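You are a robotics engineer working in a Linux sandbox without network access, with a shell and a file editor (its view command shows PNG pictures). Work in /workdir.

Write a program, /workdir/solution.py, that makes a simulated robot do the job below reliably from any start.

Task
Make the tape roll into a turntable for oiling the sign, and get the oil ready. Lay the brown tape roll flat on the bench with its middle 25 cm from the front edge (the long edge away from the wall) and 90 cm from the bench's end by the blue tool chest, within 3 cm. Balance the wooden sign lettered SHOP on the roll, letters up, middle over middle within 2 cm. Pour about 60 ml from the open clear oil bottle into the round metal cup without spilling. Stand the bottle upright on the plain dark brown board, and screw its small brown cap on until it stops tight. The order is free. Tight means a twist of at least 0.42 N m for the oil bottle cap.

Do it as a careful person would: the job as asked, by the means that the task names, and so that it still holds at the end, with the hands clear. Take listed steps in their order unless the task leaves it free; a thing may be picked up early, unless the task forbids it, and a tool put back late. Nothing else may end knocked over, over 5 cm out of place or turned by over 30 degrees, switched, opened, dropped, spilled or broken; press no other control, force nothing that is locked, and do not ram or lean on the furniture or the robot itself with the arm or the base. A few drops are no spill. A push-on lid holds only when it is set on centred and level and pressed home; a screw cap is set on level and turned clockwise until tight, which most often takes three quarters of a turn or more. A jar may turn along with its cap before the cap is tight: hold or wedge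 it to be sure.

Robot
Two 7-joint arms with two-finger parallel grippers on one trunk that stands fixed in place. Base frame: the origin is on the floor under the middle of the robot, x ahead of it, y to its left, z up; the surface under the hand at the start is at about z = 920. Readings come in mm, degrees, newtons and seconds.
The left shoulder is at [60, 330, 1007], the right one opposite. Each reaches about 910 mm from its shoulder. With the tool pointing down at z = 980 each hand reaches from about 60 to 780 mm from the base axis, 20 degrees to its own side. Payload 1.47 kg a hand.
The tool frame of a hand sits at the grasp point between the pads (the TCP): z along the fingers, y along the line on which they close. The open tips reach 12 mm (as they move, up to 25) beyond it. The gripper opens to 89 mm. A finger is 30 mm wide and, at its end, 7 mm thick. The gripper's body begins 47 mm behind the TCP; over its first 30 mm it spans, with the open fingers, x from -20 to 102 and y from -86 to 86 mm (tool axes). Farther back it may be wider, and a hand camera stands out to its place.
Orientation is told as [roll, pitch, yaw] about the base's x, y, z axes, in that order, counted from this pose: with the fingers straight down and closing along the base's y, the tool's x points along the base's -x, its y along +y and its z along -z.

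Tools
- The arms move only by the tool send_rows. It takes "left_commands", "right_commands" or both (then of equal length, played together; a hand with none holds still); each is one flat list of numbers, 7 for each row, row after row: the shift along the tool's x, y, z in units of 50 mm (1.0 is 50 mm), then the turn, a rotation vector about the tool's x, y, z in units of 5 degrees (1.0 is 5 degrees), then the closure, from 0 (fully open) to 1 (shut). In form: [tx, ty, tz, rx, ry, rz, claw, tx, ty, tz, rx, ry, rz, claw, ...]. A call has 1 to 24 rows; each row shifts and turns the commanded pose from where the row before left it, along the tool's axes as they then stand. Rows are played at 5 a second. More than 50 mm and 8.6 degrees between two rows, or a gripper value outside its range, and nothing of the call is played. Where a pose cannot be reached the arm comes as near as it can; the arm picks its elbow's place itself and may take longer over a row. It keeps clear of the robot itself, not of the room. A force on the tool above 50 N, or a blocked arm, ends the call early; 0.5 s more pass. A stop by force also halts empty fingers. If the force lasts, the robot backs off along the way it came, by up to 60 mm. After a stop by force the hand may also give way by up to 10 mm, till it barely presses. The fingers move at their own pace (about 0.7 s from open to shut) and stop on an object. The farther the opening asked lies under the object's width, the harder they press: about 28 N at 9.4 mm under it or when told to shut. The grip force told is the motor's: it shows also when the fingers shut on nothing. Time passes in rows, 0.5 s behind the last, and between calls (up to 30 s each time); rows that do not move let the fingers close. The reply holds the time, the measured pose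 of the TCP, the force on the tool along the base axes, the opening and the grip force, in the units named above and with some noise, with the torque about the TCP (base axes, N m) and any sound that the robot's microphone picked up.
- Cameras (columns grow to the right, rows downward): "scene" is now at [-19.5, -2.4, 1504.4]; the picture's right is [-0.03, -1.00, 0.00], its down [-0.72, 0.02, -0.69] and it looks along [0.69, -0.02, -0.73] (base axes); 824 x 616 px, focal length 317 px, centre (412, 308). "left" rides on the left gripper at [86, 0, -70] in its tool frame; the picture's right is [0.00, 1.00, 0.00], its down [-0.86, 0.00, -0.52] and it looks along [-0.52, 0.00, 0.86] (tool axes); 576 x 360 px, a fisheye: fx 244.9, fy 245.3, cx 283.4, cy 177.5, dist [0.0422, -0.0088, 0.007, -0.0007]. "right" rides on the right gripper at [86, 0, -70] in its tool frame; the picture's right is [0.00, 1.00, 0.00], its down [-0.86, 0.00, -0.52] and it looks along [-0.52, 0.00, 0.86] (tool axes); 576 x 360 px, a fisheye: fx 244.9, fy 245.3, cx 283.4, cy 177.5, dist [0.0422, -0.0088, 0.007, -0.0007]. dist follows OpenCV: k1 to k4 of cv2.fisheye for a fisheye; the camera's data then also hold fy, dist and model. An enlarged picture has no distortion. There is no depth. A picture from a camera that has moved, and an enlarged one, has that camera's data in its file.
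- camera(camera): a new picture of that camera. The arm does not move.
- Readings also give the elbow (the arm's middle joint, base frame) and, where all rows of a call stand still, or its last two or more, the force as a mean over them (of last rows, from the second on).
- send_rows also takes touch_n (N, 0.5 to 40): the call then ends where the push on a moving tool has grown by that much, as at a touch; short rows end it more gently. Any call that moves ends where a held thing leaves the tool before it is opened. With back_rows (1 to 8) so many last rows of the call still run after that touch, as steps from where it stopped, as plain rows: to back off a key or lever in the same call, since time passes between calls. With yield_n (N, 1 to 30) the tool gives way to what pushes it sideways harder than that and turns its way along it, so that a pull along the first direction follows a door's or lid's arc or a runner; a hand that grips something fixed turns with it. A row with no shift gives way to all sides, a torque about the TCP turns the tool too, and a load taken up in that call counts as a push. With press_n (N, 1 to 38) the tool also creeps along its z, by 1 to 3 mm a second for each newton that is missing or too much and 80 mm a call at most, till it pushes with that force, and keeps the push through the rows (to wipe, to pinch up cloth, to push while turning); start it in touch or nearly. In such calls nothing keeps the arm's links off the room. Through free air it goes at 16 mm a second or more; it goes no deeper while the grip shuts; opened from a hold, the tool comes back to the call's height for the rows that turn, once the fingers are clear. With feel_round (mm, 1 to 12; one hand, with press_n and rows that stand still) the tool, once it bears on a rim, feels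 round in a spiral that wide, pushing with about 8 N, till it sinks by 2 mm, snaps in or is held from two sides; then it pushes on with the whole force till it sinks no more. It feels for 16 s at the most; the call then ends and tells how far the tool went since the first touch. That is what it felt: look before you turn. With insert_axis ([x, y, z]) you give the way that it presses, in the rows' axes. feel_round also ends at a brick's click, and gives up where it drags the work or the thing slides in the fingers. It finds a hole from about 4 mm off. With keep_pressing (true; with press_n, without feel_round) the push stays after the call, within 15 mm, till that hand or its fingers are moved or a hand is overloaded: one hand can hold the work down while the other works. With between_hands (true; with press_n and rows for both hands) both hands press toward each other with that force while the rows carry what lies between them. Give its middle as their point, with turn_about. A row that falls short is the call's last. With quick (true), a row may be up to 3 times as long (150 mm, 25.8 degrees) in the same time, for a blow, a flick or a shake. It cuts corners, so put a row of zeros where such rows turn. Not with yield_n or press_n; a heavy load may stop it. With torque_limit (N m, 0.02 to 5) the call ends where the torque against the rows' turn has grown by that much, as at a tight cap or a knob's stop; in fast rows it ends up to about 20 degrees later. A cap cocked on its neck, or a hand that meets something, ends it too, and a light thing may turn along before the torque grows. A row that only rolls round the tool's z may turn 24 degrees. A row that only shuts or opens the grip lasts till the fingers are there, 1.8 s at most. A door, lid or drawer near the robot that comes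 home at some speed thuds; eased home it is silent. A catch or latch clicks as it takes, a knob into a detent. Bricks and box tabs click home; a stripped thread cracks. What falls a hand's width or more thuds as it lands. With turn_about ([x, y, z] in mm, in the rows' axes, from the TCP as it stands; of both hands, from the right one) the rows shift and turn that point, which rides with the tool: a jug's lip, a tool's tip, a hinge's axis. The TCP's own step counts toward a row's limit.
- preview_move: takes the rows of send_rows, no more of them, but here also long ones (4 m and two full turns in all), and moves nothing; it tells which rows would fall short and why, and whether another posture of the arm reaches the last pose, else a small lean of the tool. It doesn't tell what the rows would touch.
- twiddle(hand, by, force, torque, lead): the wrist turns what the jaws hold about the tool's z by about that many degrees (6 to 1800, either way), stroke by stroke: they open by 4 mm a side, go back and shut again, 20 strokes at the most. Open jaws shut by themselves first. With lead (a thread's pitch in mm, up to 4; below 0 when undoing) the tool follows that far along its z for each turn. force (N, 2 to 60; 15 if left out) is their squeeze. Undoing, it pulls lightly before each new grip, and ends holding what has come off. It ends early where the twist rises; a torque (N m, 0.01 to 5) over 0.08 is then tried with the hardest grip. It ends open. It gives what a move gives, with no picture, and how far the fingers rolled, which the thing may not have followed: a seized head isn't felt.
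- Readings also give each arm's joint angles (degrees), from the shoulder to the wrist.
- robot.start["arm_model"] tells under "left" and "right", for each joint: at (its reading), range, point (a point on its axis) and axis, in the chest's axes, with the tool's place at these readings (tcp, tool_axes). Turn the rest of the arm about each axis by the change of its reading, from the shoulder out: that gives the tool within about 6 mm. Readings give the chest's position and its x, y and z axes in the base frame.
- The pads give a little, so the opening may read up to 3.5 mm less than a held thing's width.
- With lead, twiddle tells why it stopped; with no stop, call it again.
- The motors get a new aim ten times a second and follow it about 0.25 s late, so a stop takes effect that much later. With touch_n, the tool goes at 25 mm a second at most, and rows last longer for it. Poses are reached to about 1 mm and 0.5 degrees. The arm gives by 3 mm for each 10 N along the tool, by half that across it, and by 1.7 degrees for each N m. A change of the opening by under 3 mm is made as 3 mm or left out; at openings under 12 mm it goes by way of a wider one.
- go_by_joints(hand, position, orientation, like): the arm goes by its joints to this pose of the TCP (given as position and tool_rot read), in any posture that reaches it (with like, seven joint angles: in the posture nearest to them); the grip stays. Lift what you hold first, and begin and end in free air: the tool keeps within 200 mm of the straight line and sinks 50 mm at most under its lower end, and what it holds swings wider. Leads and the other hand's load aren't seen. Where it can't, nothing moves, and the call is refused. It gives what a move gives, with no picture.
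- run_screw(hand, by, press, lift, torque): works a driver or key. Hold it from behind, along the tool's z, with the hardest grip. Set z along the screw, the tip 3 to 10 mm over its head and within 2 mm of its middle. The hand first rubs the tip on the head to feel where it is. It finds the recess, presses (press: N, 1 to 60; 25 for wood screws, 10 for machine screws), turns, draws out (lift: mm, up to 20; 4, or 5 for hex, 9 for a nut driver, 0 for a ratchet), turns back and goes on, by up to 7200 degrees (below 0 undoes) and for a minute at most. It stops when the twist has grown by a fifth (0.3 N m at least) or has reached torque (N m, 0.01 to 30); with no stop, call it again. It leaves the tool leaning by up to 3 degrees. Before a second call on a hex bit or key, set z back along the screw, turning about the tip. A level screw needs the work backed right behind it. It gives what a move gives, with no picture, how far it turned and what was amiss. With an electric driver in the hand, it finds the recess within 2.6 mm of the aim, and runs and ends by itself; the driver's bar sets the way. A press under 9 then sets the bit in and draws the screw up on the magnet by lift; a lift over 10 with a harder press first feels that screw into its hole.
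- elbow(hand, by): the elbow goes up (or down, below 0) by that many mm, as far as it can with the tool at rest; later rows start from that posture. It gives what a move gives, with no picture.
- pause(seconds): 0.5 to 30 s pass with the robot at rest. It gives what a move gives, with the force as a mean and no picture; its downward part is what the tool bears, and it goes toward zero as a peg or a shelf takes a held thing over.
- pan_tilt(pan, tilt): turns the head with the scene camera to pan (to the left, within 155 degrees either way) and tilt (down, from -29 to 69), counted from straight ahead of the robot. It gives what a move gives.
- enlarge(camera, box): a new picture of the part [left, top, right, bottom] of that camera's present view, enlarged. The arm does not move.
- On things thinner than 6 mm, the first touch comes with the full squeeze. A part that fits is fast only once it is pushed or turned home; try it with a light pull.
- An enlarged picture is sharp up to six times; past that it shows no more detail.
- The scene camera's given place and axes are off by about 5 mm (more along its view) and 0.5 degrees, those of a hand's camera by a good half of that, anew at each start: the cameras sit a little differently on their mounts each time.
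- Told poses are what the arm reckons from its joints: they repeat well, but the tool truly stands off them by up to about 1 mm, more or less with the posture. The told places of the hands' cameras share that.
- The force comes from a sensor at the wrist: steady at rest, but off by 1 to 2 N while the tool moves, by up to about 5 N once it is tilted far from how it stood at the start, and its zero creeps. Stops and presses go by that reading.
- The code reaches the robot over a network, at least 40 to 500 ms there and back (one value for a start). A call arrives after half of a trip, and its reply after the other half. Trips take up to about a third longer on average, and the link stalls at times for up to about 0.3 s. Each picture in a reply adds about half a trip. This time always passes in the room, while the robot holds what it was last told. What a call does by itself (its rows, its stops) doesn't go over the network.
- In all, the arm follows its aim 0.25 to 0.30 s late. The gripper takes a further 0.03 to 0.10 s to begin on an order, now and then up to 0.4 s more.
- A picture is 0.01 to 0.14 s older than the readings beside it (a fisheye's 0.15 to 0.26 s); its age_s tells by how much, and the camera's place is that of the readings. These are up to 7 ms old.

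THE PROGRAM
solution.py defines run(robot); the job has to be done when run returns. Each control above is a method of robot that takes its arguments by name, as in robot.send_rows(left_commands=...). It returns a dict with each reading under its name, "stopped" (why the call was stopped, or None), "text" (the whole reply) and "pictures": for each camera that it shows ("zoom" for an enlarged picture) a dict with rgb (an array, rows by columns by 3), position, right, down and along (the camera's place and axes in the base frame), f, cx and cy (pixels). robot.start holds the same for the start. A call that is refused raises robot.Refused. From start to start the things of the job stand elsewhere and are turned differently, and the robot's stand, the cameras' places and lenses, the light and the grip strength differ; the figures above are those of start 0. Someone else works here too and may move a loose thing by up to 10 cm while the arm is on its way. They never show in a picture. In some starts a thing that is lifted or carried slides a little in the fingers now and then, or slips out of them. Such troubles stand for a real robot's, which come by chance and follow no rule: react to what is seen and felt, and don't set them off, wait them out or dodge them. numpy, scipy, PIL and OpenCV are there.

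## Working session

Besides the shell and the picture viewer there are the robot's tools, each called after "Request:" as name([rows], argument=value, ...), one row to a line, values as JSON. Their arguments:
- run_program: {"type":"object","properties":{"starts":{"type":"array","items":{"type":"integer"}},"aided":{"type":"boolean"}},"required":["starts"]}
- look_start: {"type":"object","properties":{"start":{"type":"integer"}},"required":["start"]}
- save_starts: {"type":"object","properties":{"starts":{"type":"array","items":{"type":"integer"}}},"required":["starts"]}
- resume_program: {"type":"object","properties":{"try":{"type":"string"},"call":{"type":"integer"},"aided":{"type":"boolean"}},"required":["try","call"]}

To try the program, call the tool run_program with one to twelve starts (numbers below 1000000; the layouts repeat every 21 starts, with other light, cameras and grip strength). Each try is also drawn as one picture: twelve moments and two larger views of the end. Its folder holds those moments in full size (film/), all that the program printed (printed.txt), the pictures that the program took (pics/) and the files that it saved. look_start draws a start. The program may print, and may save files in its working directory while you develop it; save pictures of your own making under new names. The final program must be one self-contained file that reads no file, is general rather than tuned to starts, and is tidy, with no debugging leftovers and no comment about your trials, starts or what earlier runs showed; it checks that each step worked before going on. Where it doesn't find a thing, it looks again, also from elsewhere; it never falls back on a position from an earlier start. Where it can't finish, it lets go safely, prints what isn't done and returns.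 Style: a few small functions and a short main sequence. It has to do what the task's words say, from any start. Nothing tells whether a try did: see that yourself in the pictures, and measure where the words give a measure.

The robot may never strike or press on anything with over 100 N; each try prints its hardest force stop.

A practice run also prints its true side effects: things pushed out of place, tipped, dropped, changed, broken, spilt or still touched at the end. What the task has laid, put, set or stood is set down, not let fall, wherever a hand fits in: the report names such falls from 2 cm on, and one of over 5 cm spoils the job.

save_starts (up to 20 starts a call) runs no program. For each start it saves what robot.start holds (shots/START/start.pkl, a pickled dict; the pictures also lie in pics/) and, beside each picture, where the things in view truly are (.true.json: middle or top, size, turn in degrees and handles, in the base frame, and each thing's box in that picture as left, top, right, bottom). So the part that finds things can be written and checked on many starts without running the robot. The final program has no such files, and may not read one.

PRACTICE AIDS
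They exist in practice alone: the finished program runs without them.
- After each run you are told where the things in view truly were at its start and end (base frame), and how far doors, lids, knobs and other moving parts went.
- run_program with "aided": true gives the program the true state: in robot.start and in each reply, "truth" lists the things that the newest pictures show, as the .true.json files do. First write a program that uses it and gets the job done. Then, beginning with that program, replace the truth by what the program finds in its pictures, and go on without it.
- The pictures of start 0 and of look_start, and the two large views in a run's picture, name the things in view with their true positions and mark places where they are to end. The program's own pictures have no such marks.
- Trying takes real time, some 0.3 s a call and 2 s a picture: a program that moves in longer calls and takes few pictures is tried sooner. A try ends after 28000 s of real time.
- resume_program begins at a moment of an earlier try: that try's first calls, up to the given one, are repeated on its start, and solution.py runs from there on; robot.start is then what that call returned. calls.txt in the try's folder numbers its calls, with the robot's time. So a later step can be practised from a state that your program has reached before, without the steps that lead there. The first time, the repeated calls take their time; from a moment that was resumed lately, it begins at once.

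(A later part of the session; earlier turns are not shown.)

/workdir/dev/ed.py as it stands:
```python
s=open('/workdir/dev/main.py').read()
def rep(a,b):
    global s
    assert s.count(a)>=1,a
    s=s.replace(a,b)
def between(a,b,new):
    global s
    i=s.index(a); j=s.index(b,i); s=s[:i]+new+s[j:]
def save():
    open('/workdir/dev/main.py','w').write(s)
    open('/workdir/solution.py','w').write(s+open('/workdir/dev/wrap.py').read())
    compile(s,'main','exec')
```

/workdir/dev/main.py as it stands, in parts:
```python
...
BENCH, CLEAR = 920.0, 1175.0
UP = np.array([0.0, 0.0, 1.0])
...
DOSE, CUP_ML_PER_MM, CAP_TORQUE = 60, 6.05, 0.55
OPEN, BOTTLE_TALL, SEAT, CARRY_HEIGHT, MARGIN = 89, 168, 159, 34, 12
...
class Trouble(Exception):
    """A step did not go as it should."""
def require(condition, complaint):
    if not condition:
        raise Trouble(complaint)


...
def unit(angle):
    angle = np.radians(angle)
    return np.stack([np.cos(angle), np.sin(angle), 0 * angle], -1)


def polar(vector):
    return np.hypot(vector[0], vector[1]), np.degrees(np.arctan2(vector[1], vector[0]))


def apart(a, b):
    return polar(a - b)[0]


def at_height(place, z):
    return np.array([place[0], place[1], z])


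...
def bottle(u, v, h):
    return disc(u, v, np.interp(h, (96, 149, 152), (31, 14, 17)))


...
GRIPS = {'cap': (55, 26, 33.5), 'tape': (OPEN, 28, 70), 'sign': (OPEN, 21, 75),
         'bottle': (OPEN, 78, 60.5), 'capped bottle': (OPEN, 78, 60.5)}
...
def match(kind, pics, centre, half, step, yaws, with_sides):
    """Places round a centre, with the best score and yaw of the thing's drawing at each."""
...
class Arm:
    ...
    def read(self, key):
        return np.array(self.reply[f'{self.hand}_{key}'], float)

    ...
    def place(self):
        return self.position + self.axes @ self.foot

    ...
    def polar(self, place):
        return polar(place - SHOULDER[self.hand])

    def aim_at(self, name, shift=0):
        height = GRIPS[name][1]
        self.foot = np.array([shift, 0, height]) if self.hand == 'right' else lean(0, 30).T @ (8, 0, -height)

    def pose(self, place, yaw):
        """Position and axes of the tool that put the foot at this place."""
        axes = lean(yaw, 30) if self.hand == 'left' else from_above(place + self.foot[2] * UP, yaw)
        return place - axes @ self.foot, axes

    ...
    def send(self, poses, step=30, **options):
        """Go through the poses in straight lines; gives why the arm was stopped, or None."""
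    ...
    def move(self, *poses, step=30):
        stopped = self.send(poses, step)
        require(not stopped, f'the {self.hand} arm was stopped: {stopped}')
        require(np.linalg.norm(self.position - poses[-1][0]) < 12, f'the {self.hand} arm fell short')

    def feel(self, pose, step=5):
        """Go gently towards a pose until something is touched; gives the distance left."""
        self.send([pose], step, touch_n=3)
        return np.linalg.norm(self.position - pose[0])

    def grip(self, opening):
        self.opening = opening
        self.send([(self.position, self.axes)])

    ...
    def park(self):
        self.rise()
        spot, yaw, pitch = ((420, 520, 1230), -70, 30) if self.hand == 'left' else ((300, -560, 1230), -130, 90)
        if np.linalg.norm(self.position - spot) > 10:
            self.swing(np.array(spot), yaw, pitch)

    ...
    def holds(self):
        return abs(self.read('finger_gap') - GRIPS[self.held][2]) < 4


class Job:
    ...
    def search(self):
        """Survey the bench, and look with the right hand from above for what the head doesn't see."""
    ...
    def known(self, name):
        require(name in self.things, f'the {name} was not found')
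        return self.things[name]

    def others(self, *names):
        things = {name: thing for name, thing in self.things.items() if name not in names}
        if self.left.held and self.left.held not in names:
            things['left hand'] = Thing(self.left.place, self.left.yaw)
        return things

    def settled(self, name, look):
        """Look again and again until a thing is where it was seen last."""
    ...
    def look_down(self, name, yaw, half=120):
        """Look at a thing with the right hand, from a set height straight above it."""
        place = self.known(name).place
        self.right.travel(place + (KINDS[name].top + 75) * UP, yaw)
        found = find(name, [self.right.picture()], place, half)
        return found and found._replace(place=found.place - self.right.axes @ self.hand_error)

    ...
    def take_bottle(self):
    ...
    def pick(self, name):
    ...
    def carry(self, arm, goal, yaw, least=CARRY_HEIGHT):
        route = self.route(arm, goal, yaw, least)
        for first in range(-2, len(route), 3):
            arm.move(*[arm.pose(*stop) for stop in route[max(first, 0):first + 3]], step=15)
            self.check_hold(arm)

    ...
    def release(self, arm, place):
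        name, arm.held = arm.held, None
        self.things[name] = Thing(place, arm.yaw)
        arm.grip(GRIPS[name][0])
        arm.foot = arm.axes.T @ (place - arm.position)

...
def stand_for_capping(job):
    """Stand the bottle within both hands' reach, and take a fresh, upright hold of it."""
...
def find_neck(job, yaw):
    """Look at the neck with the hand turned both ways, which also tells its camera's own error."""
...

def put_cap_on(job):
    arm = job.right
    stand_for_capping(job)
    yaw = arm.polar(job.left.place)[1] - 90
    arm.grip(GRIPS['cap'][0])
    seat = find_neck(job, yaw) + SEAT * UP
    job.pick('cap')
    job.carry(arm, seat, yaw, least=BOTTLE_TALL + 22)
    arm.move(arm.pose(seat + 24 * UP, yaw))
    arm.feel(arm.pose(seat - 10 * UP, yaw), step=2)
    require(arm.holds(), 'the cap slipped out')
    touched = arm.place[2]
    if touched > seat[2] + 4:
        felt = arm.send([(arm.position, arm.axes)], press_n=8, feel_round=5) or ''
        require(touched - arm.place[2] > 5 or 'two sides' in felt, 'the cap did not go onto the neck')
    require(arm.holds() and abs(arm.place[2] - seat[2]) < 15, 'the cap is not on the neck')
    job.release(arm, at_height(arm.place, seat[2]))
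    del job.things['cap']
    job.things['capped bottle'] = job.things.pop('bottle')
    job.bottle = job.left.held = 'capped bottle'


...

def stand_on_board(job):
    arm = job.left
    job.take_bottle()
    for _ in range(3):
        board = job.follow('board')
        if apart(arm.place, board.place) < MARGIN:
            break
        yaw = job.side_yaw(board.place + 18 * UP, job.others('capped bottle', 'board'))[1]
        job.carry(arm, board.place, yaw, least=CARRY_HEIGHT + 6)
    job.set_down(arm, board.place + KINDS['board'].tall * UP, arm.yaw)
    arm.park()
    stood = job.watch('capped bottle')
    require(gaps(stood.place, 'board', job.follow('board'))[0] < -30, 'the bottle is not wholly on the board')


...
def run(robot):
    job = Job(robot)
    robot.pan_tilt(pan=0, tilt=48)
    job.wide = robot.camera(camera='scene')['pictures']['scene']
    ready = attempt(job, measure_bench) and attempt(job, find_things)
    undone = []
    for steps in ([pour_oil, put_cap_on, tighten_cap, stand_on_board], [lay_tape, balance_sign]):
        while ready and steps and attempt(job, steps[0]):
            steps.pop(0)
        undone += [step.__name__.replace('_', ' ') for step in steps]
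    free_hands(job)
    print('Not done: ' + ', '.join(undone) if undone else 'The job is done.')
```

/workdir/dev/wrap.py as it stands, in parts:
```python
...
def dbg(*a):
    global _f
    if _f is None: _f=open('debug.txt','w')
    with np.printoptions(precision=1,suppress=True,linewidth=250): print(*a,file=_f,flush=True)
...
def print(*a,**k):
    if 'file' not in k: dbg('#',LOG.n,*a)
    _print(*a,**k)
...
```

Request:
resume_program(try="022_start56", call=164, aided=true)

```text
start 56: the program ran to its end; ended at 189 s after 3 calls; force stops 0; side effects: oil bottle is still touched; oil bottle/cap is still touched; picture: runs/025_start56/film.png
truly, at the start (base frame, mm): tape roll middle [468.0, -228.0, 937.0], turned 174.0 degrees; bench wing top top [820.0, 130.0, 920.0], turned -90.0 degrees; engraved shop sign middle [657.0, -399.0, 929.0], turned -90.0 degrees; finishing oil bottle middle [369.0, 167.0, 1004.0], turned 100.0 degrees; oil cup middle [534.0, 220.0, 950.0], turned -53.0 degrees; walnut blank middle [690.0, 29.0, 929.0], turned -119.0 degrees; oil bottle cap middle [450.0, -60.0, 928.0], turned -90.0 degrees; sanding block middle [685.0, 255.0, 935.0], turned -18.0 degrees
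truly, at the end (base frame, mm): tape roll middle [468.0, -228.0, 937.0], turned 174.0 degrees; bench wing top top [820.0, 130.0, 920.0], turned -90.0 degrees; engraved shop sign middle [657.0, -399.0, 929.0], turned -90.0 degrees; finishing oil bottle middle [441.0, 32.0, 1004.0], turned 133.0 degrees; oil cup middle [534.0, 220.0, 950.0], turned -53.0 degrees; walnut blank middle [690.0, 29.0, 929.0], turned -119.0 degrees; oil bottle cap middle [414.0, 67.0, 1036.0], turned -52.0 degrees; sanding block middle [685.0, 255.0, 935.0], turned -18.0 degrees; sponge middle [675.0, 365.0, 936.0]
['time: 189.1', 'left_position: [441.1, 47.5, 997.9]', 'left_tool_rot: [0.6, -60.3, -92.1]', 'left_ft_force: [1.1, -0.6, 1.0]', 'left_mean force: [1.45, -0.74, 0.8]', 'left_torque: [0.04, 0.14, -0.11]', 'left_finger_gap: 59.3', 'left_grip_force: 28.0', 'right_position: [439.6, 33.8, 1106.6]', 'right_tool_rot: [0.2, 0.0, -45.7]', 'right_ft_force: [0.3, -0.1, 0.3]', 'right_mean force: [0.25, -0.16, 0.3]', 'right_torque: [0.01, 0.03, 0.01]', 'right_finger_gap: 54.7', 'right_grip_force: 0.0', "right joints allow a turn about the tool's z of: [260.0, -90.0]"]
[('finishing oil bottle', [441.0, 32.0, 1004.0], 0), ('oil bottle cap', [414.0, 67.0, 1036.0], 139)]
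```

```bash
cd /workdir; cat > /workdir/solution.py <<'E'
def show(r):
    print([l for l in r['text'].split('\n') if l.startswith(('right_p','right_t','right_f','right_g','stopp'))])
    print([ (t['name'],t.get('centre'),t.get('tilt')) for t in r.get('truth',[]) if 'bottle' in t['name']])
def run(robot):
    show(robot.start)
    robot.camera(camera='right')
E
```

```text
(no output)
```

Request:
resume_program(try="022_start56", call=162, aided=true)

```text
start 56: the program ran to its end; ended at 185 s after 1 calls; force stops 0; side effects: oil bottle is still touched; oil bottle/cap is still touched; picture: runs/026_start56/film.png
truly, at the start (base frame, mm): tape roll middle [468.0, -228.0, 937.0], turned 174.0 degrees; bench wing top top [820.0, 130.0, 920.0], turned -90.0 degrees; engraved shop sign middle [657.0, -399.0, 929.0], turned -90.0 degrees; finishing oil bottle middle [369.0, 167.0, 1004.0], turned 100.0 degrees; oil cup middle [534.0, 220.0, 950.0], turned -53.0 degrees; walnut blank middle [690.0, 29.0, 929.0], turned -119.0 degrees; oil bottle cap middle [450.0, -60.0, 928.0], turned -90.0 degrees; sanding block middle [685.0, 255.0, 935.0], turned -18.0 degrees
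truly, at the end (base frame, mm): tape roll middle [468.0, -228.0, 937.0], turned 174.0 degrees; bench wing top top [820.0, 130.0, 920.0], turned -90.0 degrees; engraved shop sign middle [657.0, -399.0, 929.0], turned -90.0 degrees; finishing oil bottle middle [441.0, 32.0, 1004.0], turned 133.0 degrees; oil cup middle [534.0, 220.0, 950.0], turned -53.0 degrees; walnut blank middle [690.0, 29.0, 929.0], turned -119.0 degrees; oil bottle cap middle [438.0, 35.0, 1118.0], turned 108.0 degrees; sanding block middle [685.0, 255.0, 935.0], turned -18.0 degrees; sponge middle [675.0, 365.0, 936.0]
['right_position: [439.7, 33.1, 1129.2]', 'right_tool_rot: [-0.1, -0.4, -45.6]', 'right_ft_force: [0.5, -0.2, 0.3]', 'right_torque: [0.03, 0.07, 0.0]', 'right_finger_gap: 32.9', 'right_grip_force: 28.0']
[('finishing oil bottle', [441.0, 32.0, 1004.0], 0), ('oil bottle cap', [438.0, 35.0, 1119.0], 0)]
```

Request:
resume_program(try="022_start56", call=150, aided=true)

```text
start 56: the program ran to its end; ended at 169 s after 1 calls; force stops 0; side effects: oil bottle is still touched; oil bottle/cap is still touched; picture: runs/027_start56/film.png
truly, at the start (base frame, mm): tape roll middle [468.0, -228.0, 937.0], turned 174.0 degrees; bench wing top top [820.0, 130.0, 920.0], turned -90.0 degrees; engraved shop sign middle [657.0, -399.0, 929.0], turned -90.0 degrees; finishing oil bottle middle [369.0, 167.0, 1004.0], turned 100.0 degrees; oil cup middle [534.0, 220.0, 950.0], turned -53.0 degrees; walnut blank middle [690.0, 29.0, 929.0], turned -119.0 degrees; oil bottle cap middle [450.0, -60.0, 928.0], turned -90.0 degrees; sanding block middle [685.0, 255.0, 935.0], turned -18.0 degrees
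truly, at the end (base frame, mm): tape roll middle [468.0, -228.0, 937.0], turned 174.0 degrees; bench wing top top [820.0, 130.0, 920.0], turned -90.0 degrees; engraved shop sign middle [657.0, -399.0, 929.0], turned -90.0 degrees; finishing oil bottle middle [441.0, 32.0, 1004.0], turned 133.0 degrees; oil cup middle [534.0, 220.0, 950.0], turned -53.0 degrees; walnut blank middle [690.0, 29.0, 929.0], turned -119.0 degrees; oil bottle cap middle [450.0, -60.0, 928.0], turned -90.0 degrees; sanding block middle [685.0, 255.0, 935.0], turned -18.0 degrees; sponge middle [675.0, 365.0, 936.0]
['right_position: [448.8, -58.2, 946.0]', 'right_tool_rot: [0.3, -0.3, 120.2]', 'right_ft_force: [0.3, -0.2, 0.2]', 'right_torque: [0.04, 0.05, 0.01]', 'right_finger_gap: 33.1', 'right_grip_force: 28.0']
[('finishing oil bottle', [441.0, 32.0, 1004.0], 0), ('oil bottle cap', [450.0, -60.0, 928.0], 0)]
```

Request:
resume_program(try="022_start56", call=152, aided=true)

```text
start 56: the program ran to its end; ended at 173 s after 1 calls; force stops 0; side effects: oil bottle is still touched; oil bottle/cap is still touched; picture: runs/028_start56/film.png
truly, at the start (base frame, mm): tape roll middle [468.0, -228.0, 937.0], turned 174.0 degrees; bench wing top top [820.0, 130.0, 920.0], turned -90.0 degrees; engraved shop sign middle [657.0, -399.0, 929.0], turned -90.0 degrees; finishing oil bottle middle [369.0, 167.0, 1004.0], turned 100.0 degrees; oil cup middle [534.0, 220.0, 950.0], turned -53.0 degrees; walnut blank middle [690.0, 29.0, 929.0], turned -119.0 degrees; oil bottle cap middle [450.0, -60.0, 928.0], turned -90.0 degrees; sanding block middle [685.0, 255.0, 935.0], turned -18.0 degrees
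truly, at the end (base frame, mm): tape roll middle [468.0, -228.0, 937.0], turned 174.0 degrees; bench wing top top [820.0, 130.0, 920.0], turned -90.0 degrees; engraved shop sign middle [657.0, -399.0, 929.0], turned -90.0 degrees; finishing oil bottle middle [441.0, 32.0, 1004.0], turned 133.0 degrees; oil cup middle [534.0, 220.0, 950.0], turned -53.0 degrees; walnut blank middle [690.0, 29.0, 929.0], turned -119.0 degrees; oil bottle cap middle [450.0, -50.0, 1118.0], turned -70.0 degrees; sanding block middle [685.0, 255.0, 935.0], turned -18.0 degrees; sponge middle [675.0, 365.0, 936.0]
['right_position: [448.4, -48.5, 1136.5]', 'right_tool_rot: [0.0, 0.1, 139.9]', 'right_ft_force: [0.3, -0.2, 0.1]', 'right_torque: [0.02, 0.04, 0.0]', 'right_finger_gap: 33.1', 'right_grip_force: 28.0']
[('finishing oil bottle', [441.0, 32.0, 1004.0], 0), ('oil bottle cap', [450.0, -50.0, 1118.0], 1)]
```

```bash
cd /workdir; python - <<'E'
import re,glob,numpy as np
# cap height in the fingers through all logged runs
for f in sorted(glob.glob('runs/*/debug.txt')):
    cap=None; seq=[]; pend=None
    for l in open(f):
        m=re.match(r'\s+T oil bottle cap \[(.*?)\] (\S+) (\S+)',l)
        if m: cap=np.array(m.group(1).replace(',',' ').split(),float); pend=cap
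        m=re.match(r'\s+(\d+) send r \S+ \[(.*?)\] \[.*?\] \[.*?\] (\S+)',l)
        if m:
            p=np.array(m.group(2).split(),float)
            if pend is not None and 30<float(m.group(3))<36 and np.hypot(*(p-pend)[:2])<15: seq.append((int(m.group(1)),np.round(pend-p).astype(int).tolist()))
            pend=None
    z=[s[1][2] for s in seq]; r=[np.hypot(*s[1][:2]) for s in seq]
    if seq and (max(z)>-15 or min(z)<-21 or max(r)>4): print(f[5:16],seq[:14])
E
```

```text
010_start1/ [(170, [-1, 0, -18]), (171, [-1, 0, -18]), (172, [-1, 0, -19]), (173, [0, 0, -19]), (174, [2, 2, -19]), (175, [3, 3, -19]), (176, [3, 4, -19]), (177, [-1, 0, -19]), (178, [0, 0, -19]), (179, [-1, 0, -19])]
015_start33 [(146, [0, 0, -14]), (147, [0, 0, -14]), (148, [0, 0, -14]), (149, [0, 0, -14]), (150, [1, 0, -14]), (151, [1, -1, -15]), (152, [1, -1, -14]), (153, [0, 0, -14]), (154, [0, 0, -14]), (155, [0, 0, -14]), (156, [0, 0, -14]), (157, [0, 0, -14]), (158, [0, 0, -14]), (159, [0, 0, -14])]
015_start34 [(165, [0, -1, -18]), (166, [0, 0, -18]), (167, [0, 0, -18]), (168, [1, 0, -18]), (169, [0, 0, -18]), (170, [0, 0, -18]), (171, [0, 0, -15]), (172, [0, 0, -15]), (173, [0, 1, -15]), (174, [-1, 0, -15]), (175, [-1, 0, -15]), (176, [0, 0, -15]), (177, [0, 0, -15]), (178, [-1, 0, -14])]
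019_start0/ [(164, [0, -1, -18]), (165, [0, -1, -18]), (166, [0, 0, -18]), (167, [1, -1, -18]), (168, [1, 0, -14]), (169, [0, 0, -15]), (170, [0, 0, -14]), (171, [0, 0, -15]), (172, [0, 0, -14]), (173, [0, 0, -14]), (174, [0, 0, -15]), (175, [0, 0, -14]), (176, [0, 0, -15]), (177, [0, 0, -14])]
019_start7/ [(169, [0, 1, -14]), (170, [0, 0, -13]), (171, [1, 0, -13]), (172, [0, 0, -13]), (173, [0, 0, -13]), (174, [1, 0, -13])]
```

```bash
cd /workdir; for r in runs/022_*; do n=$(grep -m1 twiddle $r/calls.txt | cut -d' ' -f1); echo -n "$r $n: "; sed -n "$((n-6)),$((n))p" $r/calls.txt | awk '{if(p)printf "%s:%.1f ", $1,$2-p; p=$2}'; echo; done; cat > /workdir/solution.py <<'E'
def show(r):
    print([l for l in r['text'].split('\n') if l.startswith(('time','right_p','right_tool','right_f','stopp','the '))])
    print([ (t['name'],t.get('centre'),t.get('tilt')) for t in r.get('truth',[]) if 'bottle' in t['name']])
def run(robot):
    show(robot.start)
    show(robot.send_rows(right_commands=[0,0,0,0,0,0,1],press_n=8,feel_round=6))
    show(robot.send_rows(right_commands=[0,0,0,0,0,0,0.38]))
    show(robot.send_rows(right_commands=[0,0,0,0,0,0,1]))
    show(robot.twiddle(hand='right', by=720, force=20, torque=0.55, lead=3))
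E
```

```text
runs/022_start55 175: 170:1.0 171:1.0 172:3.8 173:1.4 174:1.0 175:25.5 
runs/022_start56 166: 161:1.0 162:0.8 163:3.5 164:1.1 165:0.8 166:43.3 
runs/022_start57 186: 181:1.2 182:0.9 183:3.9 184:1.2 185:0.9 186:26.3 
runs/022_start59 174: 169:1.0 170:2.8 171:8.4 172:1.1 173:1.0 174:25.6 
runs/022_start60 170: 165:1.2 166:0.7 167:3.8 168:1.2 169:0.7 170:25.7 
runs/022_start63 186: 181:0.8 182:0.9 183:3.7 184:1.1 185:0.8 186:26.1 
runs/022_start64 184: 179:1.3 180:1.1 181:4.1 182:1.3 183:1.2 184:26.1 
runs/022_start65 177: 172:1.0 173:1.2 174:4.3 175:1.6 176:1.0 177:25.7 
runs/022_start66 174: 169:1.0 170:2.8 171:7.9 172:1.6 173:1.0 174:26.1 
runs/022_start67 160: 155:1.6 156:0.8 157:3.8 158:1.1 159:0.9 160:25.7 
runs/022_start68 160: 155:1.3 156:0.8 157:3.9 158:1.0 159:0.8 160:25.9 
runs/022_start69 183: 178:1.0 179:1.1 180:3.6 181:1.3 182:0.8 183:25.4 
```

Request:
resume_program(try="022_start56", call=163, aided=true)

```text
start 56: the program ran to its end; ended at 224 s after 4 calls; force stops 0; side effects: oil bottle is still touched; picture: runs/029_start56/film.png
truly, at the start (base frame, mm): tape roll middle [468.0, -228.0, 937.0], turned 174.0 degrees; bench wing top top [820.0, 130.0, 920.0], turned -90.0 degrees; engraved shop sign middle [657.0, -399.0, 929.0], turned -90.0 degrees; finishing oil bottle middle [369.0, 167.0, 1004.0], turned 100.0 degrees; oil cup middle [534.0, 220.0, 950.0], turned -53.0 degrees; walnut blank middle [690.0, 29.0, 929.0], turned -119.0 degrees; oil bottle cap middle [450.0, -60.0, 928.0], turned -90.0 degrees; sanding block middle [685.0, 255.0, 935.0], turned -18.0 degrees
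truly, at the end (base frame, mm): tape roll middle [468.0, -228.0, 937.0], turned 174.0 degrees; engraved shop sign middle [657.0, -399.0, 929.0], turned -90.0 degrees; finishing oil bottle middle [440.0, 32.0, 1004.0], turned 133.0 degrees; oil cup middle [534.0, 220.0, 950.0], turned -53.0 degrees; walnut blank middle [690.0, 29.0, 929.0], turned -119.0 degrees; oil bottle cap middle [440.0, 32.0, 1084.0], turned -160.0 degrees; sanding block middle [685.0, 255.0, 935.0], turned -18.0 degrees
['time: 188.3', 'right_position: [439.5, 33.5, 1103.6]', 'right_tool_rot: [0.2, 0.0, -45.7]', 'right_ft_force: [0.2, -0.3, 0.9]', 'right_finger_gap: 32.9', "stopped in row 16 (right hand): the force on the tool changed by as much as was asked; the commanded pose now lies on the row's line, as far along as the tool got"]
[('finishing oil bottle', [441.0, 32.0, 1004.0], 0), ('oil bottle cap', [438.0, 35.0, 1096.0], 0)]
['time: 196.6', 'right_position: [440.4, 30.3, 1093.9]', 'right_tool_rot: [0.2, -0.3, -45.8]', 'right_ft_force: [1.0, 0.2, 1.1]', 'right_finger_gap: 32.9', 'the right tool went since the first touch: [1.0, -3.3, -9.5]', 'stopped in row 1 (right hand): it sank and bears again, or is held from two sides; the commanded pose is now the measured one']
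[('finishing oil bottle', [440.0, 32.0, 1004.0], 0), ('oil bottle cap', [439.0, 32.0, 1087.0], 0)]
['time: 197.7', 'right_position: [440.3, 30.3, 1093.9]', 'right_tool_rot: [0.2, -0.3, -45.8]', 'right_ft_force: [0.2, -0.3, 0.2]', 'right_finger_gap: 54.7']
[('finishing oil bottle', [440.0, 32.0, 1004.0], 0), ('oil bottle cap', [440.0, 32.0, 1087.0], 0)]
['time: 199.4', 'right_position: [440.4, 30.3, 1094.0]', 'right_tool_rot: [0.2, -0.3, -45.8]', 'right_ft_force: [0.3, -0.3, 0.4]', 'right_finger_gap: 32.9']
[('finishing oil bottle', [440.0, 32.0, 1004.0], 0), ('oil bottle cap', [439.0, 32.0, 1087.0], 0)]
['time: 224.4', 'right_position: [438.1, 31.9, 1091.3]', 'right_tool_rot: [0.6, 0.1, -133.2]', 'right_ft_force: [0.1, -0.2, 0.4]', 'right_finger_gap: 48.7', 'stopped: the twist at the wrist rose to the torque asked for']
[('finishing oil bottle', [440.0, 32.0, 1004.0], 0), ('oil bottle cap', [440.0, 32.0, 1084.0], 0)]
```

Request:
resume_program(try="022_start68", call=157, aided=true)

```text
start 68: the program ran to its end; ended at 216 s after 4 calls; force stops 0; side effects: oil bottle is still touched; picture: runs/030_start68/film.png
truly, at the start (base frame, mm): tape roll middle [344.0, -356.0, 937.0], turned -7.0 degrees; bench wing top top [720.0, 130.0, 920.0], turned -90.0 degrees; engraved shop sign middle [442.0, -340.0, 929.0], turned -90.0 degrees; finishing oil bottle middle [312.0, 157.0, 1004.0], turned 102.0 degrees; oil cup middle [449.0, 228.0, 950.0], turned 3.0 degrees; walnut blank middle [609.0, -21.0, 929.0], turned -8.0 degrees; oil bottle cap middle [350.0, -60.0, 928.0], turned -90.0 degrees; sanding block middle [585.0, 255.0, 935.0], turned -18.0 degrees
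truly, at the end (base frame, mm): tape roll middle [344.0, -356.0, 937.0], turned -7.0 degrees; bench wing top top [720.0, 130.0, 920.0], turned -90.0 degrees; engraved shop sign middle [442.0, -340.0, 929.0], turned -90.0 degrees; finishing oil bottle middle [443.0, -1.0, 1004.0], turned 110.0 degrees; oil cup middle [449.0, 228.0, 950.0], turned 3.0 degrees; walnut blank middle [609.0, -21.0, 929.0], turned -8.0 degrees; oil bottle cap middle [443.0, -2.0, 1084.0], turned -37.0 degrees; sanding block middle [585.0, 255.0, 935.0], turned -18.0 degrees; maple plaque middle [790.0, 130.0, 929.0], turned -90.0 degrees; sponge middle [575.0, 365.0, 936.0]; oak sign board middle [790.0, -180.0, 929.0], turned -90.0 degrees; bench brush middle [685.0, 390.0, 959.0], turned -88.0 degrees
['time: 170.1', 'right_position: [444.4, -0.9, 1104.7]', 'right_tool_rot: [-0.1, -0.2, -49.1]', 'right_ft_force: [0.3, -0.1, 0.7]', 'right_finger_gap: 33.7', "stopped in row 16 (right hand): the force on the tool changed by as much as was asked; the commanded pose now lies on the row's line, as far along as the tool got"]
[('finishing oil bottle', [443.0, 0.0, 1004.0], 0), ('oil bottle cap', [443.0, 0.0, 1087.0], 0)]
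['time: 187.2', 'right_position: [445.1, -2.9, 1104.8]', 'right_tool_rot: [0.7, 0.3, -49.0]', 'right_ft_force: [-0.3, 3.6, 8.5]', 'right_finger_gap: 33.7', 'the right tool went since the first touch: [1.0, -2.0, 0.2]']
[('finishing oil bottle', [444.0, 0.0, 1004.0], 1), ('oil bottle cap', [444.0, -1.0, 1087.0], 1)]
['time: 188.9', 'right_position: [445.1, -2.8, 1104.4]', 'right_tool_rot: [0.6, 0.2, -49.0]', 'right_ft_force: [0.1, -0.1, 0.1]', 'right_finger_gap: 55.6']
[('finishing oil bottle', [444.0, 0.0, 1004.0], 1), ('oil bottle cap', [444.0, 0.0, 1087.0], 1)]
['time: 190.6', 'right_position: [445.2, -2.7, 1104.5]', 'right_tool_rot: [0.6, 0.2, -48.9]', 'right_ft_force: [0.1, -0.1, 0.2]', 'right_finger_gap: 33.7']
[('finishing oil bottle', [443.0, 0.0, 1004.0], 1), ('oil bottle cap', [444.0, 0.0, 1087.0], 1)]
['time: 216.3', 'right_position: [444.5, 0.4, 1102.4]', 'right_tool_rot: [0.4, -0.2, -138.1]', 'right_ft_force: [0.0, -0.2, 0.3]', 'right_finger_gap: 50.4', 'stopped: the twist at the wrist rose to the torque asked for']
[('finishing oil bottle', [443.0, -1.0, 1004.0], 1), ('oil bottle cap', [443.0, -2.0, 1084.0], 1)]
```

Request:
resume_program(try="022_start60", call=167, aided=true)

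```text
start 60: the program ran to its end; ended at 222 s after 4 calls; force stops 0; side effects: oil bottle is still touched; picture: runs/031_start60/film.png
truly, at the start (base frame, mm): tape roll middle [375.0, -434.0, 937.0], turned -179.0 degrees; bench wing top top [770.0, 80.0, 920.0], turned -90.0 degrees; engraved shop sign middle [564.0, -390.0, 929.0], turned -90.0 degrees; finishing oil bottle middle [383.0, 116.0, 1004.0], turned 7.0 degrees; oil cup middle [419.0, 342.0, 950.0], turned 101.0 degrees; walnut blank middle [617.0, -21.0, 929.0], turned -138.0 degrees; oil bottle cap middle [400.0, -110.0, 928.0], turned -90.0 degrees; sanding block middle [635.0, 205.0, 935.0], turned -18.0 degrees; sponge middle [625.0, 315.0, 936.0]
truly, at the end (base frame, mm): tape roll middle [375.0, -434.0, 937.0], turned -179.0 degrees; bench wing top top [770.0, 80.0, 920.0], turned -90.0 degrees; engraved shop sign middle [564.0, -390.0, 929.0], turned -90.0 degrees; finishing oil bottle middle [446.0, 0.0, 1004.0], turned 20.0 degrees; oil cup middle [419.0, 342.0, 950.0], turned 101.0 degrees; walnut blank middle [617.0, -21.0, 929.0], turned -138.0 degrees; oil bottle cap middle [447.0, 0.0, 1084.0], turned 16.0 degrees; sanding block middle [635.0, 205.0, 935.0], turned -18.0 degrees; sponge middle [625.0, 315.0, 936.0]; maple plaque middle [840.0, 80.0, 929.0], turned -90.0 degrees; bench brush middle [735.0, 340.0, 959.0], turned -88.0 degrees; rubber stamp middle [600.0, 425.0, 959.0], turned -78.0 degrees
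['time: 176.5', 'right_position: [446.9, -1.8, 1104.5]', 'right_tool_rot: [-0.1, 0.1, -49.2]', 'right_ft_force: [0.8, 0.4, -0.1]', 'right_finger_gap: 33.3', "stopped in row 16 (right hand): the force on the tool changed by as much as was asked; the commanded pose now lies on the row's line, as far along as the tool got"]
[('finishing oil bottle', [446.0, -1.0, 1004.0], 0), ('oil bottle cap', [446.0, -1.0, 1087.0], 0)]
['time: 193.7', 'right_position: [448.1, -1.4, 1104.5]', 'right_tool_rot: [0.0, 0.5, -49.1]', 'right_ft_force: [-1.1, 1.4, 7.1]', 'right_finger_gap: 33.3', 'the right tool went since the first touch: [1.2, 0.3, -0.1]']
[('finishing oil bottle', [447.0, 0.0, 1004.0], 0), ('oil bottle cap', [447.0, 0.0, 1086.0], 0)]
['time: 195.2', 'right_position: [447.8, -1.3, 1104.5]', 'right_tool_rot: [-0.1, 0.4, -49.1]', 'right_ft_force: [0.3, 0.1, -0.1]', 'right_finger_gap: 55.0']
[('finishing oil bottle', [446.0, 0.0, 1004.0], 0), ('oil bottle cap', [447.0, 0.0, 1087.0], 0)]
['time: 196.2', 'right_position: [447.8, -1.3, 1104.6]', 'right_tool_rot: [-0.1, 0.4, -49.1]', 'right_ft_force: [0.5, 0.1, 0.2]', 'right_finger_gap: 33.3']
[('finishing oil bottle', [446.0, 0.0, 1004.0], 0), ('oil bottle cap', [446.0, 0.0, 1087.0], 0)]
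['time: 221.8', 'right_position: [446.2, 0.0, 1101.4]', 'right_tool_rot: [0.0, 0.1, -137.1]', 'right_ft_force: [0.1, 0.4, 0.1]', 'right_finger_gap: 49.9', 'stopped: the twist at the wrist rose to the torque asked for']
[('finishing oil bottle', [446.0, 0.0, 1004.0], 0), ('oil bottle cap', [447.0, 0.0, 1084.0], 0)]
```

```bash
cd /workdir/dev; python - <<'E'
from ed import *
between("def put_cap_on(job):","def stand_on_board(job):",'''def touch_down(arm, place, yaw):
    """Lower the cap from just above a place until it touches; gives the height reached."""
    arm.move(arm.pose(place, yaw))
    arm.feel(arm.pose(place - 36 * UP, yaw), step=2)
    require(arm.holds(), 'the cap slipped out')
    return arm.place[2]


def put_cap_on(job):
    """Set the cap on the neck. A touch on the rim comes first, as the cap may have slid in the fingers."""
    arm = job.right
    stand_for_capping(job)
    yaw = arm.polar(job.left.place)[1] - 90
    arm.grip(GRIPS['cap'][0])
    seat = find_neck(job, yaw) + SEAT * UP
    job.pick('cap')
    job.carry(arm, seat, yaw, least=BOTTLE_TALL + 22)
    rim = touch_down(arm, seat + 24 * UP + 10 * unit(yaw + 90), yaw)
    arm.move(arm.pose(arm.place + 5 * UP, yaw))
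    if touch_down(arm, at_height(seat, rim + 5), yaw) > rim - 6:
        arm.send([(arm.position, arm.axes)], press_n=8, feel_round=6)
    require(arm.holds() and 6 < rim - arm.place[2] < 16, 'the cap did not go onto the neck')
    job.release(arm, at_height(arm.place, seat[2]))
    del job.things['cap']
    job.know_bottle_as('capped bottle')


def screw_cap_on(job):
    arm, name = job.right, 'capped bottle'
    if job.bottle != name:
        put_cap_on(job)
    job.take_bottle()
    arm.aim_at('cap')
    if apart(arm.position, job.left.place) > 12:
        arm.grip(GRIPS['cap'][0])
        job.settled(name, lambda: job.look_down(name, arm.polar(job.left.place)[1] - 90))
        arm.move(arm.pose(job.known(name).place + 190 * UP, arm.yaw))
    arm.feel(arm.pose(at_height(arm.place, BENCH + SEAT), arm.yaw))
    require(arm.place[2] < BENCH + SEAT + 4, 'the fingers came down on the cap')
    arm.grip(0)
    if arm.read('finger_gap') < GRIPS['cap'][2] - 3:
        job.know_bottle_as('bottle')
        arm.grip(GRIPS['cap'][0])
        raise Trouble('the cap has come off the neck')
    arm.reply = job.robot.twiddle(hand='right', by=720, force=20, torque=CAP_TORQUE, lead=3)
    require('rose to the torque' in arm.reply['text'], 'the cap did not become tight')
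    if abs(float(re.search(r'rolled: *(\\S+)', arm.reply['text']).group(1))) < 120:
        arm.reply = job.robot.twiddle(hand='right', by=-200, force=30, lead=-3)
        raise Trouble('the cap stopped too early, and has been turned back')
    arm.grip(GRIPS['cap'][0])
    arm.park()


''')
rep("[pour_oil, put_cap_on, tighten_cap, stand_on_board]","[pour_oil, screw_cap_on, stand_on_board]")
rep('''    def others(self, *names):''','''    def know_bottle_as(self, name):
        self.things[name] = self.things.pop(self.bottle)
        self.bottle = self.left.held = name

    def others(self, *names):''')
save()
E
grep -n "def let_go" -A22 main.py | head -30; grep -h "twid" ../runs/01[59]*/debug.txt | cut -c1-330 | head -8
```

```text
734:    def let_go(self, arm):
735-        """Put down whatever is in the fingers on a level place, and withdraw the hand."""
736-        if arm.held:
737-            arm.reply = self.robot.pause(seconds=1)
738-        if arm.held and arm.read('finger_gap') > 15:
739-            if arm is self.left and not arm.holds():
740-                arm.foot = arm.axes.T @ (at_height(arm.place, min(arm.place[2], BENCH)) - arm.position)
741-            spot = self.free_spot(arm)
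742-            if apart(spot, arm.place) > 1:
743-                route = self.route(arm, spot, arm.yaw, max(CARRY_HEIGHT, arm.place[2] - BENCH))
744-                arm.send([arm.pose(*stop) for stop in route], step=15)
745-            arm.feel(arm.pose(at_height(arm.place, BENCH - 30), arm.yaw))
746-            self.release(arm, at_height(arm.place, BENCH))
747-        elif arm.held:
748-            self.things[arm.held], arm.held = Thing(at_height(arm.place, BENCH), arm.yaw), None
749-        arm.rise()
750-        arm.grip(OPEN)
751-        arm.park()
752-
753-
754-# The steps
755-
756-def measure_bench(job):
    176 twid r 280.8 [445.1 44.7 1102.3] [0.2 0.0 -132.6] [-0.1 0.2 0.6] 50.5 [39 13  6 79 -2 88 -2] e 1281 ['fingers rolled: 252.0', 'strokes: 4', 'stopped: the twist at the wrist rose to the torque asked for']
    163 twid r 257.7 [443.6 59.6 1097.9] [1.0 1.8 -128.1] [0.3 0.2 0.2] 50.1 [38 13  9 80 -3 86 -5] e 1281 ['fingers rolled: 252.0', 'strokes: 4', 'stopped: the twist at the wrist rose to the torque asked for']
    169 twid r 245.2 [441.8 45.5 1102.2] [0.5 -0.2 -132.8] [0.4 -0.1 0.0] 50.5 [33 13 14 79 -4 89  0] e 1281 ['fingers rolled: 243.0', 'strokes: 4', 'stopped: the twist at the wrist rose to the torque asked for']
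    163 twid r 204.1 [428.9 42.6 1102.3] [-0.2 0.1 -132.0] [0.0 -0.1 0.0] 49.7 [31 10 16 82 -3 87 -1] e 1285 ['fingers rolled: 264.0', 'strokes: 4', 'stopped: the twist at the wrist rose to the torque asked for']
    181 twid r 296.4 [439.3 38.9 1102.2] [0.3 0.0 -134.1] [0.3 -0.1 -0.1] 49.2 [34 11 12 81 -2 88  0] e 1283 ['fingers rolled: 242.0', 'strokes: 4', 'stopped: the twist at the wrist rose to the torque asked for']
    164 twid r 262.9 [440.1 37.9 1102.9] [0.1 -0.2 -134.1] [0.4 0.3 -0.5] 50.0 [36 11  9 81 -2 88 -1] e 1284 ['fingers rolled: 253.0', 'strokes: 4', 'stopped: the twist at the wrist rose to the torque asked for']
    173 twid r 244.8 [445.1 0.4 1102.3] [0.0 0.3 -138.1] [-0.2 -0.1 -0.1] 50.0 [34  6  7 88 -1 86 -1] e 1292 ['fingers rolled: 243.0', 'strokes: 4', 'stopped: the twist at the wrist rose to the torque asked for']
    155 twid r 279.5 [460.6 55.8 1097.3] [0.6 -1.7 -133.6] [0.1 0.0 -0.3] 50.4 [38 19  9 70 -4 92  0] e 1266 ['fingers rolled: 252.0', 'strokes: 4', 'stopped: the twist at the wrist rose to the torque asked for']
```

```bash
cd /workdir/dev; python - <<'E'
from ed import *
between("def screw_cap_on(job):","def stand_on_board(job):",'''def reach_for_cap(job):
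    """Bring the right hand's open fingers beside the cap on the held bottle."""
    arm, name = job.right, 'capped bottle'
    arm.aim_at('cap')
    if apart(arm.position, job.left.place) > 15:
        arm.grip(GRIPS['cap'][0])
        job.settled(name, lambda: job.look_down(name, arm.polar(job.left.place)[1] - 90))
        arm.move(arm.pose(job.known(name).place + 190 * UP, arm.yaw))
    require(arm.feel(arm.pose(at_height(arm.place, BENCH + SEAT), arm.yaw)) < 4, 'the fingers came down on the cap')


def check_cap(job):
    """Tell the cap from the bare neck by its width."""
    arm = job.right
    reach_for_cap(job)
    arm.grip(0)
    width = arm.read('finger_gap')
    arm.grip(GRIPS['cap'][0])
    if width < GRIPS['cap'][2] - 3:
        job.know_bottle_as('bottle')
        raise Trouble('the cap has come off the neck')


def screw_cap_on(job):
    arm = job.right
    if job.bottle == 'bottle':
        put_cap_on(job)
    job.take_bottle()
    reach_for_cap(job)
    turning = arm.reply = job.robot.twiddle(hand='right', by=720, force=20, torque=CAP_TORQUE, lead=3)
    check_cap(job)
    require('rose to the torque' in turning['text'], 'the cap did not become tight')
    if abs(float(re.search(r'rolled: *(\\S+)', turning['text']).group(1))) < 120:
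        arm.reply = job.robot.twiddle(hand='right', by=-200, force=30, lead=-3)
        raise Trouble('the cap stopped too early, and has been turned back')
    arm.park()


''')
save()
E
cat > inject3.py <<'E'

# ---- fault injection: on some layouts the cap is aimed off the neck; pouring and the rest skipped
def _skip(job): pass
pour_oil=lay_tape=balance_sign=_skip
_fn=find_neck
def find_neck(job,yaw):
    t=LOG.robot.start['truth']; k=[x for x in t if x['name']=='tape roll'][0]['centre']
    off={371:(3,0),380:(0,3),517:(-3,0),439:(0,-3),363:(4,4),489:(-7,-5)}.get(int(k[0]),(0,0))
    first=not hasattr(job,'_inj'); job._inj=1
    p=_fn(job,yaw); dbg('# neck',p,off)
    return p+np.array([*off,0])*first
E
cat main.py wrap.py inject3.py > ../solution.py
```

```text
(no output)
```

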